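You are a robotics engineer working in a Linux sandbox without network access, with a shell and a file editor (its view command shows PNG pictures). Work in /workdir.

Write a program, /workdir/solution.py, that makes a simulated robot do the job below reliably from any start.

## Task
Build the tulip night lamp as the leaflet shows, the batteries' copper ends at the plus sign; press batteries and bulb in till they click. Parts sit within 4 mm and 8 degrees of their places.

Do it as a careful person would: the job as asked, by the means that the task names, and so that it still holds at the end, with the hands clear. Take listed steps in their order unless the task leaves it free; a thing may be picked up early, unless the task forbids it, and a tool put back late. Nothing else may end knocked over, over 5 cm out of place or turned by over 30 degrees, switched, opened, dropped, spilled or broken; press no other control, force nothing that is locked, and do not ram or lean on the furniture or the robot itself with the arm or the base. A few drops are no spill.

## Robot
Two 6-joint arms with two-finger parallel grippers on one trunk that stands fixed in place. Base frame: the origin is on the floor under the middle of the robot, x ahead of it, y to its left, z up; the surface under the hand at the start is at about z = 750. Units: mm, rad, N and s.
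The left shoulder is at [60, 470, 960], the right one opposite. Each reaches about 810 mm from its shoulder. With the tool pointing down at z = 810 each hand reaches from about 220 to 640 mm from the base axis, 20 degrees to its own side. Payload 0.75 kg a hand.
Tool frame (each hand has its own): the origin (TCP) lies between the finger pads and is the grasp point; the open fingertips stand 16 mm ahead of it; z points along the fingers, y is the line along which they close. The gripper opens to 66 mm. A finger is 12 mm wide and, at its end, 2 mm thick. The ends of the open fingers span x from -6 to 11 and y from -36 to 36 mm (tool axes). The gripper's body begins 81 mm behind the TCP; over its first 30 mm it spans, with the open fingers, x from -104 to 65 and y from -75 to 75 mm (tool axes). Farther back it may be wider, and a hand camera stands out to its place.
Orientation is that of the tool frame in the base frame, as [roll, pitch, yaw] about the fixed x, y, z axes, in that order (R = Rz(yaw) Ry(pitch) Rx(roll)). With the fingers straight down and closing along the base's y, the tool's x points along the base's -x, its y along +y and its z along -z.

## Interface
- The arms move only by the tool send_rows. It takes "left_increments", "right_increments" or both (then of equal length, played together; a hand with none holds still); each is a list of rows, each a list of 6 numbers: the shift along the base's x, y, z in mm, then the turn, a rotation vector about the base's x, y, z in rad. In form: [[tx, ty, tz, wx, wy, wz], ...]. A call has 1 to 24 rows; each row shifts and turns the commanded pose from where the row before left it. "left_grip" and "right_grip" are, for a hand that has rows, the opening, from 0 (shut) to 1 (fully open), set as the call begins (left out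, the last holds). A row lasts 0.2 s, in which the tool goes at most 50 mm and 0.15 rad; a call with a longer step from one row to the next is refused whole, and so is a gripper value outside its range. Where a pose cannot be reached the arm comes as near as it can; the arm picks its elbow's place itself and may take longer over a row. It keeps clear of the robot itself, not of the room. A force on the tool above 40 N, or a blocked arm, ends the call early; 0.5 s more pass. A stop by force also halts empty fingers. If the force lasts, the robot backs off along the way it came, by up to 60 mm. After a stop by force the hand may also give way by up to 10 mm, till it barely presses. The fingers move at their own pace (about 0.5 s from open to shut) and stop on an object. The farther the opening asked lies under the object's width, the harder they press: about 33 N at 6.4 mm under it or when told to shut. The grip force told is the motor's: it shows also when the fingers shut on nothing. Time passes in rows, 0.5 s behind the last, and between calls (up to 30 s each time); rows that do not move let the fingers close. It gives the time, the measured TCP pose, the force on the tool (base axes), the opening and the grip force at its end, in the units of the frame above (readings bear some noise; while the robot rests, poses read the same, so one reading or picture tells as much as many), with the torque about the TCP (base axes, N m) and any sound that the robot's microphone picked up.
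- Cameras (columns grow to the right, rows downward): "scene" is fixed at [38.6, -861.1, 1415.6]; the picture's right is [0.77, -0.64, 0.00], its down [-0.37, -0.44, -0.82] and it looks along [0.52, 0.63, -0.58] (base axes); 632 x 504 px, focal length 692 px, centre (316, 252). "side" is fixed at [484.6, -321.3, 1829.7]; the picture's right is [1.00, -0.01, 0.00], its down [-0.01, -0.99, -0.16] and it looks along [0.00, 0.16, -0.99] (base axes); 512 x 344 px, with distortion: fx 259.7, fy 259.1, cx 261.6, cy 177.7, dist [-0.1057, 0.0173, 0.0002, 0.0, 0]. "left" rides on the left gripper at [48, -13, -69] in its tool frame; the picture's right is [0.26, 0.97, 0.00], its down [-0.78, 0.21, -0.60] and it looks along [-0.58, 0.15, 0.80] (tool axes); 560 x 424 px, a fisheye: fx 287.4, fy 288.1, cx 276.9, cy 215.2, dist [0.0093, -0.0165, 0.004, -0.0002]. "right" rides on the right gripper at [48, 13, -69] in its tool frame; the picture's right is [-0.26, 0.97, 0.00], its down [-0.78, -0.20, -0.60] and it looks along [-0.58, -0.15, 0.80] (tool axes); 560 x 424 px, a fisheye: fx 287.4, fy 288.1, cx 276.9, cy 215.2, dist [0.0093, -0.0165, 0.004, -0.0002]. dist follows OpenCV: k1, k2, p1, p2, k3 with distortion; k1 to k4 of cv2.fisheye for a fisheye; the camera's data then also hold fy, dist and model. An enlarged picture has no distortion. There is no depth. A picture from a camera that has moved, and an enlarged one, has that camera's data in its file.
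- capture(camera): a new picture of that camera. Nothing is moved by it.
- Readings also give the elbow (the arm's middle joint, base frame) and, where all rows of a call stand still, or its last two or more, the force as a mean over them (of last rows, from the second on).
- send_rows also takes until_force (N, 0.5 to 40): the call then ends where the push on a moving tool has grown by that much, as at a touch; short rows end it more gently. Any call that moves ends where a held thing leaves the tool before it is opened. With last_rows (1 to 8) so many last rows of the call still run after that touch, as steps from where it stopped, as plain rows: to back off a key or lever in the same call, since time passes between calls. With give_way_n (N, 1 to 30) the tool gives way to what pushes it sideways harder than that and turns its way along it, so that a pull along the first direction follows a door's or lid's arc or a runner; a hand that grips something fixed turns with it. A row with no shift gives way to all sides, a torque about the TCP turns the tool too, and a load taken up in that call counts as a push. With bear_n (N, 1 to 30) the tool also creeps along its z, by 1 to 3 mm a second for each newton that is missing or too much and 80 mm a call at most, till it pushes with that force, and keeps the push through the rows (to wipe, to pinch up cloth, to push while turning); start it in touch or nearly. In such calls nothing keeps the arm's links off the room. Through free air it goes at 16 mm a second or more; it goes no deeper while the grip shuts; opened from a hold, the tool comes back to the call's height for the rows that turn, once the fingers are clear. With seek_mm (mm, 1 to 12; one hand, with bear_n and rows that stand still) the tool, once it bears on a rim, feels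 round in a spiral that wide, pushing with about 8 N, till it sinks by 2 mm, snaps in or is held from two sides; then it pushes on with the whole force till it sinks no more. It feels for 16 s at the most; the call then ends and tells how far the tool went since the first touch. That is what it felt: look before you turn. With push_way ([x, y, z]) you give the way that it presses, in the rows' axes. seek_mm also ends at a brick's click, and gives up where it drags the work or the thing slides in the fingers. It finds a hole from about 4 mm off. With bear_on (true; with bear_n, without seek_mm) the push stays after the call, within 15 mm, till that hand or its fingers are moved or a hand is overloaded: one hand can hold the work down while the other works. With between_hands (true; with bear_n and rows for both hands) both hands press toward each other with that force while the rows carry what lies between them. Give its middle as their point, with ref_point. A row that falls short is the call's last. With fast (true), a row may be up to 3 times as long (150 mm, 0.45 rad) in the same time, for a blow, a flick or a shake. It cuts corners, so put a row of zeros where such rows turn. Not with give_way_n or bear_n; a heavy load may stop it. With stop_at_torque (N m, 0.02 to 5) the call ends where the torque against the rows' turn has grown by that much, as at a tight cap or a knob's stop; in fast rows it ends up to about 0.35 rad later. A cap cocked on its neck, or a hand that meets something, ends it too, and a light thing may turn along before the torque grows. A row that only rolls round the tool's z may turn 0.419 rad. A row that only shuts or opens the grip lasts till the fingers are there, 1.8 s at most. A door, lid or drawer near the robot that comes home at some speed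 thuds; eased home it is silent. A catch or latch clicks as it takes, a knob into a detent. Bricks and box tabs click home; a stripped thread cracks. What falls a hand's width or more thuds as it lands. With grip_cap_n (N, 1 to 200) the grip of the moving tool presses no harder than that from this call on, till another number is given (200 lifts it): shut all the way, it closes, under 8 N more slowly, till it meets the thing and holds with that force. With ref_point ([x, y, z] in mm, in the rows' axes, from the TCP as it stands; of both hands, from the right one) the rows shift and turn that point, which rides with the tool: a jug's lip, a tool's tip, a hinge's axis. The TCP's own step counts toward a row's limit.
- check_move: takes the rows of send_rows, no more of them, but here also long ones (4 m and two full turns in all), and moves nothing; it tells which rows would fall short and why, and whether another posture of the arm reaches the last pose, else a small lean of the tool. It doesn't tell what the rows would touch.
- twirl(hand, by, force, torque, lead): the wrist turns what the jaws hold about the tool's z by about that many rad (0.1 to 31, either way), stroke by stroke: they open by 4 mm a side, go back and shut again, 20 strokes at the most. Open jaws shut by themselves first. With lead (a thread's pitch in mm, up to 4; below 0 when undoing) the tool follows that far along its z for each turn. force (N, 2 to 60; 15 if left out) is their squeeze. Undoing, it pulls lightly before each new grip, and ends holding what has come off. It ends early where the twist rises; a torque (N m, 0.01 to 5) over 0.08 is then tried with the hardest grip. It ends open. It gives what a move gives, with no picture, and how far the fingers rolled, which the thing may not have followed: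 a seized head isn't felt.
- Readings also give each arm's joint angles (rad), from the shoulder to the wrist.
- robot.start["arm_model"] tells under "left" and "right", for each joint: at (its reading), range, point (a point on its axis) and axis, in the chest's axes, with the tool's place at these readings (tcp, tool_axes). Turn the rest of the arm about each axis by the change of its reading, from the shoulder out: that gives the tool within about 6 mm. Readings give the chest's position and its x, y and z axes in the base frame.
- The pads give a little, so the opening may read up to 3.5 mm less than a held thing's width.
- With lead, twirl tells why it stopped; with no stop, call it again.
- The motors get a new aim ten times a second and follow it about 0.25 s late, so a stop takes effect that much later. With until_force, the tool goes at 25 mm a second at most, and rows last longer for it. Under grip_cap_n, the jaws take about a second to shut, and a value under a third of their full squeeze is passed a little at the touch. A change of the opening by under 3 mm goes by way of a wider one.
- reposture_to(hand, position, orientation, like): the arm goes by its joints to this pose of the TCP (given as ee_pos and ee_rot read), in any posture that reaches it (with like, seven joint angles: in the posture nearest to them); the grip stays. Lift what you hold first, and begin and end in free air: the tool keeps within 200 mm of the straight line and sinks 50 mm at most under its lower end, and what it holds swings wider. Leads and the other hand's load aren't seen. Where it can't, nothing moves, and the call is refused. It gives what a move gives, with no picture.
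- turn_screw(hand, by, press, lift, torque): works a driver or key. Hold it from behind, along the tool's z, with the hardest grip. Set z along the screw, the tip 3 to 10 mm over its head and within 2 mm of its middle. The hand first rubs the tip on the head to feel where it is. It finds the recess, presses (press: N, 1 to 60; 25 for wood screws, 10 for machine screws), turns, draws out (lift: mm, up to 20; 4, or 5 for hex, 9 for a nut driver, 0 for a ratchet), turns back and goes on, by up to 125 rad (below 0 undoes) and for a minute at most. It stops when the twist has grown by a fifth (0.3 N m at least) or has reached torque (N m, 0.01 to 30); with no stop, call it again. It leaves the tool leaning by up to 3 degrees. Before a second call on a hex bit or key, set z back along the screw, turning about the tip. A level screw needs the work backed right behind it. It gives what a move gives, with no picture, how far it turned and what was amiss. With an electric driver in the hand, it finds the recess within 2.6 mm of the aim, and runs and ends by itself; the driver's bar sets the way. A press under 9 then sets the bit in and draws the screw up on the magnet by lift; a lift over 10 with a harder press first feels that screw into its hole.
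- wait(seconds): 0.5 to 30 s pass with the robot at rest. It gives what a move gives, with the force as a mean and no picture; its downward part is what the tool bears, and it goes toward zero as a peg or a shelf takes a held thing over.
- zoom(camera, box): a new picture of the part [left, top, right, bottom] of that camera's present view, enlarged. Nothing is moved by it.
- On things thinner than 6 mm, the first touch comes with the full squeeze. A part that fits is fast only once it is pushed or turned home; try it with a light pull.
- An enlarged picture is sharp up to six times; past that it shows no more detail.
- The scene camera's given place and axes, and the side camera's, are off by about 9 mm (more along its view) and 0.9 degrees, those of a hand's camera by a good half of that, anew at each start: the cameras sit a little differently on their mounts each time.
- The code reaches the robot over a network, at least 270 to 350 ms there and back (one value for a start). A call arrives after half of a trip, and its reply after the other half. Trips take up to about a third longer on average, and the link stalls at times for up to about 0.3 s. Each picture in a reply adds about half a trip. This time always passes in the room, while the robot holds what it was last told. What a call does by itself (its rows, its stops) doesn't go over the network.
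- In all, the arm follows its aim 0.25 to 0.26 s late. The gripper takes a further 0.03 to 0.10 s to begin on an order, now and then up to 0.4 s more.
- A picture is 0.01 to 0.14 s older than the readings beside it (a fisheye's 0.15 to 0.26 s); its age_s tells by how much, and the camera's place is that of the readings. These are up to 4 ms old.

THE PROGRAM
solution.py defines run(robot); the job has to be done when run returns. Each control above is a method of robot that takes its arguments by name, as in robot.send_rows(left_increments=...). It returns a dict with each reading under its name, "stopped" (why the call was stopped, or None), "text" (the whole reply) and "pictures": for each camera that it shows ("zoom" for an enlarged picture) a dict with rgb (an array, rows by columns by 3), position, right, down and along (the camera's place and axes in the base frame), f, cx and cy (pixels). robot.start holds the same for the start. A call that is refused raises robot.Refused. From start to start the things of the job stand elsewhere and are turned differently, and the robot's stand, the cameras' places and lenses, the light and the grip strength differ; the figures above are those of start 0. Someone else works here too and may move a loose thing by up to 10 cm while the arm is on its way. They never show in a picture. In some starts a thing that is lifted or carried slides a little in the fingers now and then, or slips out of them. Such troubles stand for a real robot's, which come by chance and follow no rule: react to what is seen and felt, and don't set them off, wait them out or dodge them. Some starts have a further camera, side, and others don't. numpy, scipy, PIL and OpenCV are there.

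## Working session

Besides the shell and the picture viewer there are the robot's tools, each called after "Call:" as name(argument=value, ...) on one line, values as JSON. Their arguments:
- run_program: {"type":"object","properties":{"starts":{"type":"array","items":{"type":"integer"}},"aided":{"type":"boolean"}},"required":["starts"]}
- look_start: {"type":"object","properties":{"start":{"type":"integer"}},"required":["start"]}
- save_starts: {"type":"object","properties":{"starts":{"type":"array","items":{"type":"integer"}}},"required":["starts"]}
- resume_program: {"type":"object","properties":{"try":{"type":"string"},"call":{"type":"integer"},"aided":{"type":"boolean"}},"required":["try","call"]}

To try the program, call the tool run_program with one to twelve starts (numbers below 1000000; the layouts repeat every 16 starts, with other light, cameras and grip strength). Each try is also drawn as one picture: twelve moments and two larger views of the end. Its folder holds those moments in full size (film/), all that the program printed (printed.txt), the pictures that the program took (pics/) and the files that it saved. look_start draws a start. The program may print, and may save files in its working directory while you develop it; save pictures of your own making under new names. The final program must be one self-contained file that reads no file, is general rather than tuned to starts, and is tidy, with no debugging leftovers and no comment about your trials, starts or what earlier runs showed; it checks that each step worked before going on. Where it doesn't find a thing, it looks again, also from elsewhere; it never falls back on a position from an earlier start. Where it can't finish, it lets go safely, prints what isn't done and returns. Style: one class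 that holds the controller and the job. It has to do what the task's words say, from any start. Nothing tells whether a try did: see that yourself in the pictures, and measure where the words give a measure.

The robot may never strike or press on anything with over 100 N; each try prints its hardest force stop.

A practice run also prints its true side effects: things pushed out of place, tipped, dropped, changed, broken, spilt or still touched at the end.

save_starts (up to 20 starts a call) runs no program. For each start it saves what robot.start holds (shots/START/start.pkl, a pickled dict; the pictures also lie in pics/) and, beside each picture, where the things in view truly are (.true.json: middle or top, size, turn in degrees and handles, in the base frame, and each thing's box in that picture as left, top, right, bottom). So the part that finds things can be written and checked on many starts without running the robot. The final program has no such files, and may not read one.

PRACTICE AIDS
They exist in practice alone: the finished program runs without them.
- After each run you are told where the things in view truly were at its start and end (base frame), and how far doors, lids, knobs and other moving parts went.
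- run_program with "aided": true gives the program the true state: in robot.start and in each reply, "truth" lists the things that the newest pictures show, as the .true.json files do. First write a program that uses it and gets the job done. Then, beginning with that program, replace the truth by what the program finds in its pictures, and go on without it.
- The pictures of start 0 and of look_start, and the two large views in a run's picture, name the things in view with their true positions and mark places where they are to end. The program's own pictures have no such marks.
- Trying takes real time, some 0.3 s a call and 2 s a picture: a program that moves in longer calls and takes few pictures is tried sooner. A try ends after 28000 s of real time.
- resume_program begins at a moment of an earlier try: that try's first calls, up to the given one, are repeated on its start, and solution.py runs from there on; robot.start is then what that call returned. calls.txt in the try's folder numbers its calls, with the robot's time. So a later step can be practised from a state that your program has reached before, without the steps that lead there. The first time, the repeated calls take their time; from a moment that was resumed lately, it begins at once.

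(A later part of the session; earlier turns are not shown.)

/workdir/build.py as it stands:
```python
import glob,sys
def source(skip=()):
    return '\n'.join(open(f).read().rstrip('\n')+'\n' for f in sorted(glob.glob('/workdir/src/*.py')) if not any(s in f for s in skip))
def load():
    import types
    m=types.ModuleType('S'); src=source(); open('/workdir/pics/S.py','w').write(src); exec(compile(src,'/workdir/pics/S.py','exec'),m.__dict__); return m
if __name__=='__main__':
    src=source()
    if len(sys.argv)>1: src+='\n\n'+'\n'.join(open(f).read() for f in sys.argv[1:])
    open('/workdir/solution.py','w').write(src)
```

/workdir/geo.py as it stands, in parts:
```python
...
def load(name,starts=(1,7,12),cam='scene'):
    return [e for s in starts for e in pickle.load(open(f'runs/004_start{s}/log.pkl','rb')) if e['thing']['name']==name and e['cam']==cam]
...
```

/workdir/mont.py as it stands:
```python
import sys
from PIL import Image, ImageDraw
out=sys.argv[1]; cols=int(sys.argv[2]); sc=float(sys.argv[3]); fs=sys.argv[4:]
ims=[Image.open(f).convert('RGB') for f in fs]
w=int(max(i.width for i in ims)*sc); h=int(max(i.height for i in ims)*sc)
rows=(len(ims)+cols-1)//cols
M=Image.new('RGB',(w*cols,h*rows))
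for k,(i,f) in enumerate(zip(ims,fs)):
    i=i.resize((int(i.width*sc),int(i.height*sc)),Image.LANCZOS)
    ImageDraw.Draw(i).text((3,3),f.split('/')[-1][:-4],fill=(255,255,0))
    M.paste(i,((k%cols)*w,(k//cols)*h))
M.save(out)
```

```bash
cd /workdir && python3 mont.py pics/m.png 5 .8 runs/031_start122/f{434,444,453,461,471,481,489,497,505,515,523,531,539,557}*ring.jpg runs/031_start122/f560*; cat > t8.py <<'E'
from dev import *
V=pickle.load(open('runs/031_start122/views.pkl','rb'))
for r in V:
    if r['n']>540: print(r['n'],r['hand'],r['q'],r['q']+r['error'][:6])
print(r['error'])
E
python3 t8.py
```

```text
542 right [ 0.51  0.93  0.23 -0.13  1.87  0.47] [ 0.49  0.93  0.23 -0.07  1.9   0.43]
545 right [ 0.5   0.74  0.7  -0.2   1.51  0.68] [ 0.49  0.74  0.7  -0.14  1.53  0.64]
547 right [ 0.5   0.73  0.76 -0.2   1.47  0.68] [ 0.49  0.73  0.75 -0.14  1.49  0.65]
553 right [ 0.5   0.72  0.8  -0.2   1.42  0.69] [ 0.49  0.72  0.8  -0.14  1.45  0.65]
557 right [ 0.5   0.72  0.83 -0.2   1.4   0.7 ] [ 0.49  0.72  0.83 -0.14  1.42  0.66]
560 right [ 0.47  0.86  0.49 -0.13  1.73  0.59] [ 0.46  0.86  0.48 -0.07  1.75  0.56]
566 left [-1.07  0.8   0.97  0.32  0.73 -0.41] [-1.07  0.81  0.97  0.34  0.71 -0.38]
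568 left [-1.19  0.72  0.69  0.44  1.13 -0.77] [-1.2   0.73  0.69  0.46  1.11 -0.75]
572 right [ 0.46  0.92  0.4  -0.15  1.81  0.67] [ 0.45  0.92  0.39 -0.09  1.83  0.63]
576 left [-0.79  0.83  0.96 -0.45  0.72  0.65] [-0.79  0.84  0.96 -0.43  0.7   0.67]
578 left [-1.16  0.76  0.67  0.45  1.09 -0.43] [-1.17  0.77  0.67  0.46  1.07 -0.4 ]
581 right [ 0.47  0.9   0.46 -0.14  1.78  0.6 ] [ 0.45  0.9   0.46 -0.08  1.8   0.57]
584 right [ 0.47  0.85  0.47 -0.12  1.76  0.62] [ 0.46  0.85  0.47 -0.06  1.78  0.59]
[-0.01  0.   -0.01  0.06  0.02 -0.04  0.11  3.23  0.17 -0.01  0.   -0.    3.14 -2.06 -0.14]
```

View /workdir/pics/m.png

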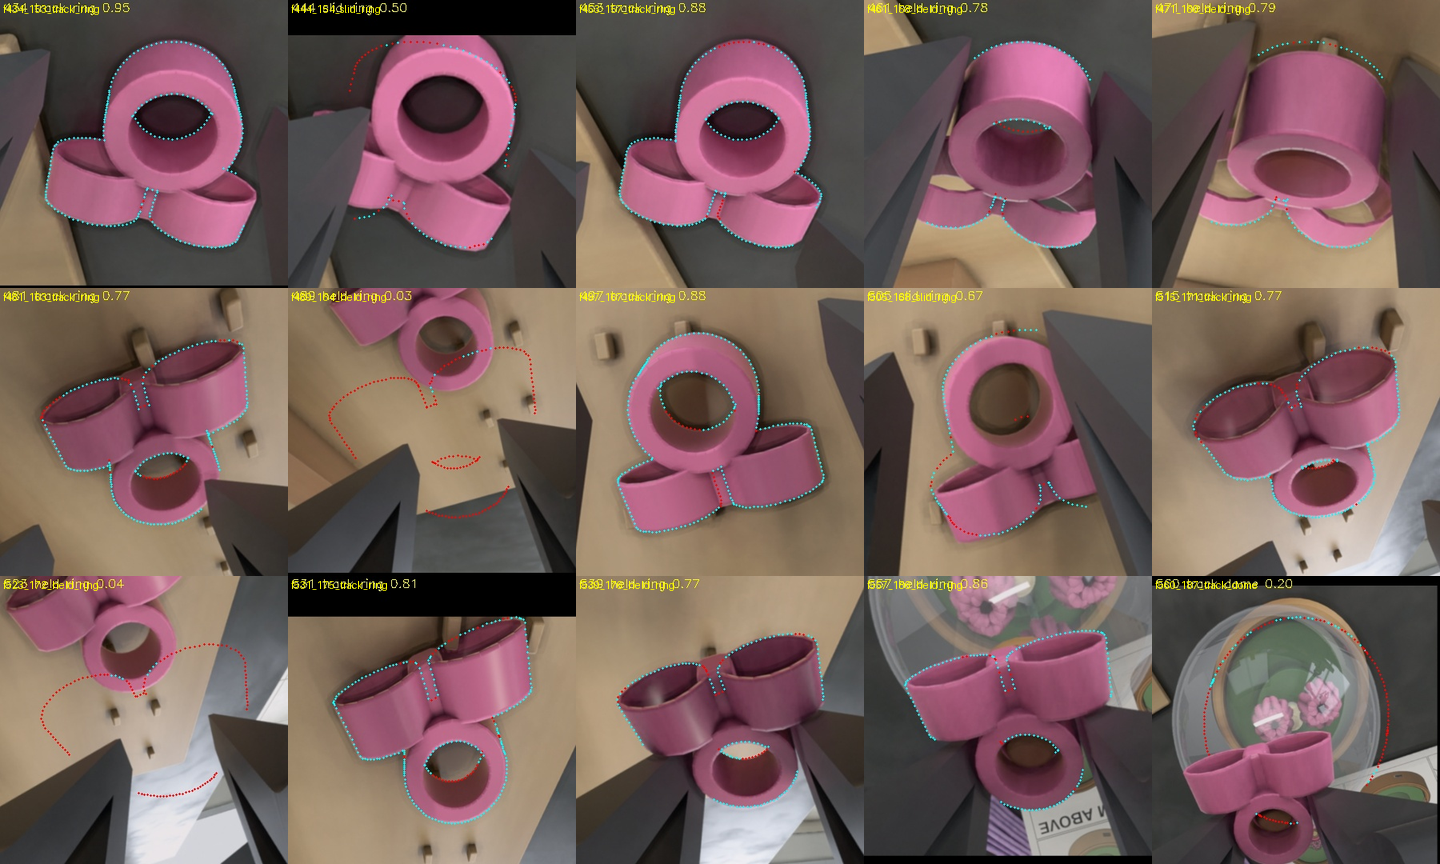

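```bash
cd /workdir && for d in src_v0 src_023 src_024 src_025 src_027; do grep -h "'ring': handling" $d/*.py; done; sed -i "s/02\[578\]/0[12][01234789]/" t7.py; python3 t7.py | grep -v '^02[78]' | cut -c1-150 | head -70; cat x_ring.py | head -40
```

```text
    'ring': handling(ring_holds(), 16, 28, 52, stop=1, within=.7, squeeze=8, shut=.925, soft=True),
    'ring': handling(ring_holds(), 16, 28, 52, stop=1, within=.7, squeeze=8, shut=.925, soft=True),
    'ring': handling(ring_holds(), 16, 28, 52, stop=2, within=.7, shut=.93, soft=True),
    'ring': handling(ring_holds(), 16, 28, 52, stop=2, within=.7, shut=.93, soft=True, catch=19),
017:11  0.1 l -0 g 39 P-
017:11  0.1 l -0 g 39 P-
017:11  0.1 l -0 g 39 P-
017:11  0.1 l -0 g 39 P-
017:11  0.1 l -0 g 39 P-
018:11  0.1 l -0 g 39 P- sunk15.11 s22.33/2.61 sunk10.91 s9.61/0.83 sunk8.68 s18.03/7.66
019:11  0.1 l -0 g 39 P- sunk-2.19 s1.95/1.07 cFalse/0.55/0.26
020:11  0.1 l -0 g 39 P- sunk-1.41 s0.36/0.69 cTrue/0.99/2.1
021:19  1.6 l 30 g 39 P- sunk0.93 s2.45/2.67 cTrue/2.06/12.14
021:19  0.0 l -0 g 39 P-
021:19  0.0 l 15 g 39 P- LOST sunk5.25 s5.38/0.36
021:20  0.6 l 15 g 39 P-
021:20  1.0 l 15 g 39 P- sunk-0.2 s1.39/2.11 cTrue/0.73/0.9
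021:25  0.6 l 15 g 39 P- sunk0.3 s2.3/0.83 cTrue/1.53/2.3
021:26  6.2 via [424.8   2.5 758. ] l 15 g 49 P-
021:26  6.8 via [420.4   5.1 758. ] l 15 g 39 P-
021:26  7.0 via [424.8   2.5 758. ] l 30 g 49 P-
021:26  7.3 via [420.4  -5.1 758. ] l -15 g 39 P- sunk-1.26 s3.75/0.77
021:26  2.7 l 30 g 49 P-
021:26  4.6 l 15 g 49 P-
021:26  5.2 l -30 g 49 P-
022:19  2.7 l 30 g 39 P- sunk-1.25 s11.61/15.84 sunk5.29 s6.93/2.38
022:19  2.0 l -15 g 39 P- sunk1.07 s1.68/1.54
022:19  0.4 l -0 g 39 P- sunk-1.39 s1.56/1.31
022:19  0.4 l -0 g 39 P- LOST
022:21  0.2 l -0 g 39 P- sunk-1.5 s1.13/0.78
022:21  0.4 l -0 g 39 P-
022:21  0.4 l 15 g 39 P- sunk-0.29 s0.72/2.31
022:21  0.5 l 15 g 39 P-
022:26  13.9 via [416.1   2.5 758. ] l 15 g 39 P-
022:26  11.6 via [416.1   2.5 758. ] l 15 g 33 P- sunk0.62 s5.17/1.63
022:26  6.7 l 15 g 39 P- sunk-1.11 s0.78/1.04
022:26  0.0 l 15 g 39 P- LOST
023:34  3.3 l -0 g 49 P- sunk3.0 s3.13/2.21 cTrue/0.91/1.16
023:36  0.7 l -0 g 39 P- sunk1.45 s1.57/2.39 cTrue/0.86/2.44
023:37  0.6 l -0 g 39 LOST P-
023:37  0.8 l -15 g 39 P- LOST
023:37  0.8 l -15 g 39 LOST P-
023:37  1.9 l -0 g 39 P- sunk-2.19 s2.51/2.76 cTrue/0.89/3.66
023:38  1.6 l -15 g 39 P-
023:38  3.1 l -15 g 33 LOST P-
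023:38  3.6 l -15 g 39 LOST P-
023:38  5.1 l -15 g 33 LOST P-
023:38  5.4 l 30 g 49 LOST P-
023:38  5.8 l -15 g 39 P- sunk0.82 s0.34/0.2 cTrue/0.84/0.49
023:39  0.8 l -15 g 39 P- sunk1.52 s1.04/1.57 cTrue/0.78/0.61
023:40  4.5 l 30 g 39 P- sunk1.39 s1.68/1.51 cTrue/1.11/1.02
023:45  0.3 l -0 g 39 P- sunk1.13 s1.87/3.3 cTrue/0.89/8.55
023:45  0.4 l 15 g 39 LOST P-
023:45  0.3 l -0 g 39 LOST P-
023:45  8.8 via [246.5 -47.5 750. ] l 30 g 49 LOST P-
023:45  10.3 via [246.5 -47.5 750. ] l 30 g 43 LOST P-
023:45  10.7 via [246.5 -47.5 750. ] l -30 g 49 P- LOST
023:45  10.7 via [246.5 -47.5 750. ] l -30 g 49 P- LOST
023:46  12.7 via [315.7 -32.5 750. ] l 30 g 49 P- sunk2.99 s4.99/3.22
023:46  2.7 l 30 g 39 LOST P-
023:46  4.1 l 30 g 33 LOST P-
023:46  4.6 l 30 g 39 P- sunk1.2 s2.64/2.15 cTrue/0.98/0.74
024:49  0.0 l -0 g 57 39.1/4.2 39.1/2.4 P+ 39.1/2.2 sunk1.3 s17.37/23.54 sunk0.34 s11.13/42.31 62.4/0.0
024:50  0.1 l -0 g 39 P-
024:50  0.1 l -0 g 39 23.6/0.1 24.2/1.9 P+ 24.2/1.5 sunk1.03 s0.84/1.99 38.6/0.1 c908.0],/-90.0,/0)]
024:50  0.0 via [ 357.6 -132.5  750. ] l -0 g 3 26.9/7.9 0.5/0.0 LOST 24.2/0.1 39.2/0.1 P-
024:51  2.8 l 30 g 39 23.9/2.1 23.9/2.2 P+ 23.9/2.2 sunk17.05 s20.68/8.51 LOST 23.8/2.6
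024:51  0.5 l -15 g 39 24.2/2.5 24.2/2.8 P+ 24.2/2.1 24.2/1.8 24.2/2.4 24.2/2.1 24.2/2.3 45.4/0.1
024:51  0.5 l 15 g 39 27.4/0.6 25.0/2.0 LOST 39.3/0.0 P-
024:51  0.4 l 15 g 39 23.7/5.2 23.9/4.2 LOST 39.2/0.1 P-
024:51  1.1 l -15 g 39 24.5/6.4 23.0/4.4 P+ 22.6/4.2 LOST 22.6/0.0
024:51  0.5 l 15 g 39 24.5/7.1 24.5/6.5 LOST 39.2/0.0 P-
024:51  0.8 l 15 g 57 41.3/3.7 40.7/2.0 P+ 40.7/1.9 40.7/1.5 40.7/1.3 40.7/1.8 40.7/1.8 63.0/0.2
024:51  1.8 l 15 g 51 40.5/3.5 40.6/3.1 P+ 40.2/2.3 40.2/2.1 40.2/1.7 40.2/2.1 40.2/1.9 LOST 63.8/0.1
def variant(name):
    width,point,headings,gap={'A':(26,(0,2.5,8),(90,270),24),'B':(26,(0,2.5,8),(90,270),22.5),'C':(44,(0,-17.5,8),(90,270),40.5),'D':(35,(0,-4.5,8),(0,180),32),'E':(44,(0,-17.5,8),(90,270),38.5)}[name]
    ways=[hold for tilt, depth, cost in ((0, 9, 0), (15, 10.5, .2), (30, 12.5, 2)) for hold in holds(width, np.array(point), depth, {-tilt: 1.5 * cost, tilt: cost},(13,7), headings=headings)]
    return handling(ways,16,28,52,stop=1,within=.7,squeeze=10,shut=gap/width,give=9,soft=True)
def build(s):
    s.take_stock(); dome,ring=s.loose('dome'),s.loose('ring'); s.dump()
    lamp=s.lamp; foot=s.foot; s.find(dome)
    if dome.T[2,2]>.995: dome.T=pose(p=dome.T[:3,3])
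    k=int(abs(s.arms[0].q[0])*1000)%5; names='ABCDE'[k:]+'ABCDE'[:k]
    s.find_lamp=lambda busy:None
    for name in names:
        HANDLING['ring']=variant(name); s.say('#### variant',name); s.finds=0; s.surveys=0; ring.failures=[]; s.lamp=[dome]
        try:
            for k in range(3):
                ring.seat=dome.T@pose(p=Z*143); s.find(ring)
                plan=min((s.choose(ring,dome.T@spin(a)@pose(p=Z*143)) for a in (0,1.57,3.14,4.71)),key=lambda p:p.cost); s.trace('plan',ring,plan)
                if plan.cost>25: break
                if s.pick(ring,plan) and s.place(ring,plan,dome if plan.final else None) and plan.final:
                    view=s.look_at(plan.arm,[ring,dome],8); s.track(view,dome,3); goal=dome.T@inv(dome.T)@plan.goal; seen=s.track(view,ring,4)
                    s.say('checked',seen,np.array(misplacement(ring.shape,ring.T,plan.goal)),[(t['centre'],t['yaw'],t['tilt']) for t in s.spy.truth if 'ring' in t['name'] or 'clear dome' in t['name']])
                    s.find(ring); s.say('-- off')
                    here=s.ease(ring,ring.T,40); best=None
                    for via in s.stopovers(ring):
                        a,b=min(zip(here,s.ease(ring,via,50)),key=lambda p:p[0].cost+p[1].cost+p[0].hold.cost)
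                        p=Record(arm=a.arm,hold=a.hold,gap=a.gap,cost=a.cost+b.cost+a.hold.cost,final=False,grasp=inv(ring.T)@a.tool,goal=b.tool@inv(a.hold.T))
                        best=p if best is None or p.cost<best.cost else best
                    s.trace('plan',ring,best)
                    if s.pick(ring,best): s.place(ring,best,None)
                    break
        except Exception: traceback.print_exc(file=LOG)
    s.lamp=lamp; del s.find_lamp; s.surveys=0
    deck=s.loose('deck'); s.install(deck, s.foot, pose(p=Z * 30))
    s.foot.kind, s.foot.shape = 'lamp', SHAPES['lamp']
    s.install(s.loose('bulb'), deck, pose(p=Z * 10))
    for hole in sorted(DECK_HOLES, key=lambda hole: -norm(apply(deck.T, hole) - SHOULDERS['right'])):
        s.install(s.loose('tulip'), deck, pose(p=hole + Z * 6))
Dev.build=build
```

```bash
cd /workdir && ls runs/01[789]_start11/ | grep -i ring | head -40; grep -n -A12 'plan ring' runs/018_start11/log.txt | cut -c1-160 | head -40
```

```text
f312_048_find_ring.jpg
f314_049_track_ring.jpg
f317_050_track_ring.jpg
f326_051_find_ring.jpg
f328_052_track_ring.jpg
f330_053_track_ring.jpg
f340_054_find_ring.jpg
f342_055_track_ring.jpg
f344_056_track_ring.jpg
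f353_057_find_ring.jpg
f355_058_track_ring.jpg
f357_059_track_ring.jpg
f367_060_find_ring.jpg
f369_061_track_ring.jpg
f371_062_track_ring.jpg
f312_001_find_ring.jpg
f314_002_track_ring.jpg
f317_003_track_ring.jpg
f327_005_slid_ring.jpg
f330_007_held_ring.jpg
f338_009_slid_ring.jpg
f341_011_held_ring.jpg
f344_013_held_ring.jpg
f353_015_slid_ring.jpg
f356_017_slid_ring.jpg
f358_019_held_ring.jpg
f366_021_slid_ring.jpg
f369_023_slid_ring.jpg
f312_001_find_ring.jpg
f314_002_track_ring.jpg
f317_003_track_ring.jpg
f327_005_held_ring.jpg
f329_007_held_ring.jpg
f340_009_held_ring.jpg
f343_011_track_ring.jpg
f345_012_find_ring.jpg
f348_013_find_ring.jpg
f350_014_detect_ring.jpg
f353_015_detect_ring.jpg
f358_016_detect_ring.jpg
5:[314 730s] plan ring [ 448.6 -310.4  750.8] right cost 0.1 final lean -0 gap 39
6-[315 737s]     mv r [ -21.2  -12.9  -36.2  -23.5  -31.6 -135.3] -> [ 466.5 -312.2  817.6] F [ 7.7  3.1 -2. ] gap 38.7
7-[316 740s]     mv r [ -21.2  -12.9  -36.2  -23.5  -31.6 -135.3] -> [ 458.1 -314.6  803.6] F [1.8 1.2 1.6] gap 38.7
8-[317 740s] fit track ring 0.95 moved [ 1.   0.  -0.2  0.   0.2  0.1] vs [-7.4 -1.9  2. ]
9-[318 744s]     mv r [-2.1  3.1 -7.7  5.7 -5.5  0. ] -> [ 456.1 -310.9  794.6] F [3.3 0.6 2.7] gap 38.7
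10-[319 746s]     mv r [-1.2 -0.1 -7.3  0.   0.   0. ] -> [ 455.3 -310.6  787. ] F [2.1 0.6 2.8] gap 38.7
11-[320 747s]     mv r [-0.5 -0.2 -8.2  0.   0.   0. ] -> [ 454.4 -310.8  778. ] F [1.7 0.3 2.4] gap 38.7
12-[321 749s]     mv r [ 0.4 -0.  -7.4  0.   0.   0. ] -> [ 454.3 -310.8  771.5] F [2.5 0.7 1.9] gap 38.7
13-[322 750s]     mv r [ 0.2 -0.  -0.9  0.   0.   0. ] -> [ 453.9 -311.   770.2] F [1.6 0.3 1.8] gap 38.7
14-[323 754s]     mv r [0. 0. 0. 0. 0. 0.] -> [ 452.9 -311.   768.3] F [0.8 0.1 4.8] gap 21.2
15-[324 756s]     mv r [ 7.5  3.3 59.8  0.8 -1.7 -0. ] -> [ 452.7 -311.1  810.6] F [-0.7 -1.4 -3.9] gap 21.2
16-[324 756s] picked True
17-[325 762s]     mv r [-129.7   56.5  164.5   -0.8    1.    92.4] -> [ 355.3 -257.3 1005.4] F [6.3 3.8 1.3] gap 21.2
```

```bash
cd /workdir && python3 mont.py pics/m.png 4 1 runs/018_start11/f{327,330,338,341,344,353,358,366}*ring.jpg;  grep -A14 'plan ring' runs/017_start11/log.txt | grep 'mv r \[0. 0. 0.' | cut -c1-160 | head -4
```

```text
[322 754s]     mv r [0. 0. 0. 0. 0. 0.] -> [ 453.6 -311.3  769.4] F [-0.9 -0.9  2.2] gap 16.1
[323 756s]     mv r [0. 0. 0. 0. 0. 0.] -> [ 453.7 -311.2  769.2] F [ 0.7 -0.1  1.6] gap 39.3
[336 785s]     mv r [0. 0. 0. 0. 0. 0.] -> [ 453.2 -310.7  770.1] F [2.6 1.7 7.3] gap 15.8
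[337 787s]     mv r [0. 0. 0. 0. 0. 0.] -> [ 452.  -311.3  769. ] F [-1.8 -0.7  0.9] gap 39.2
```

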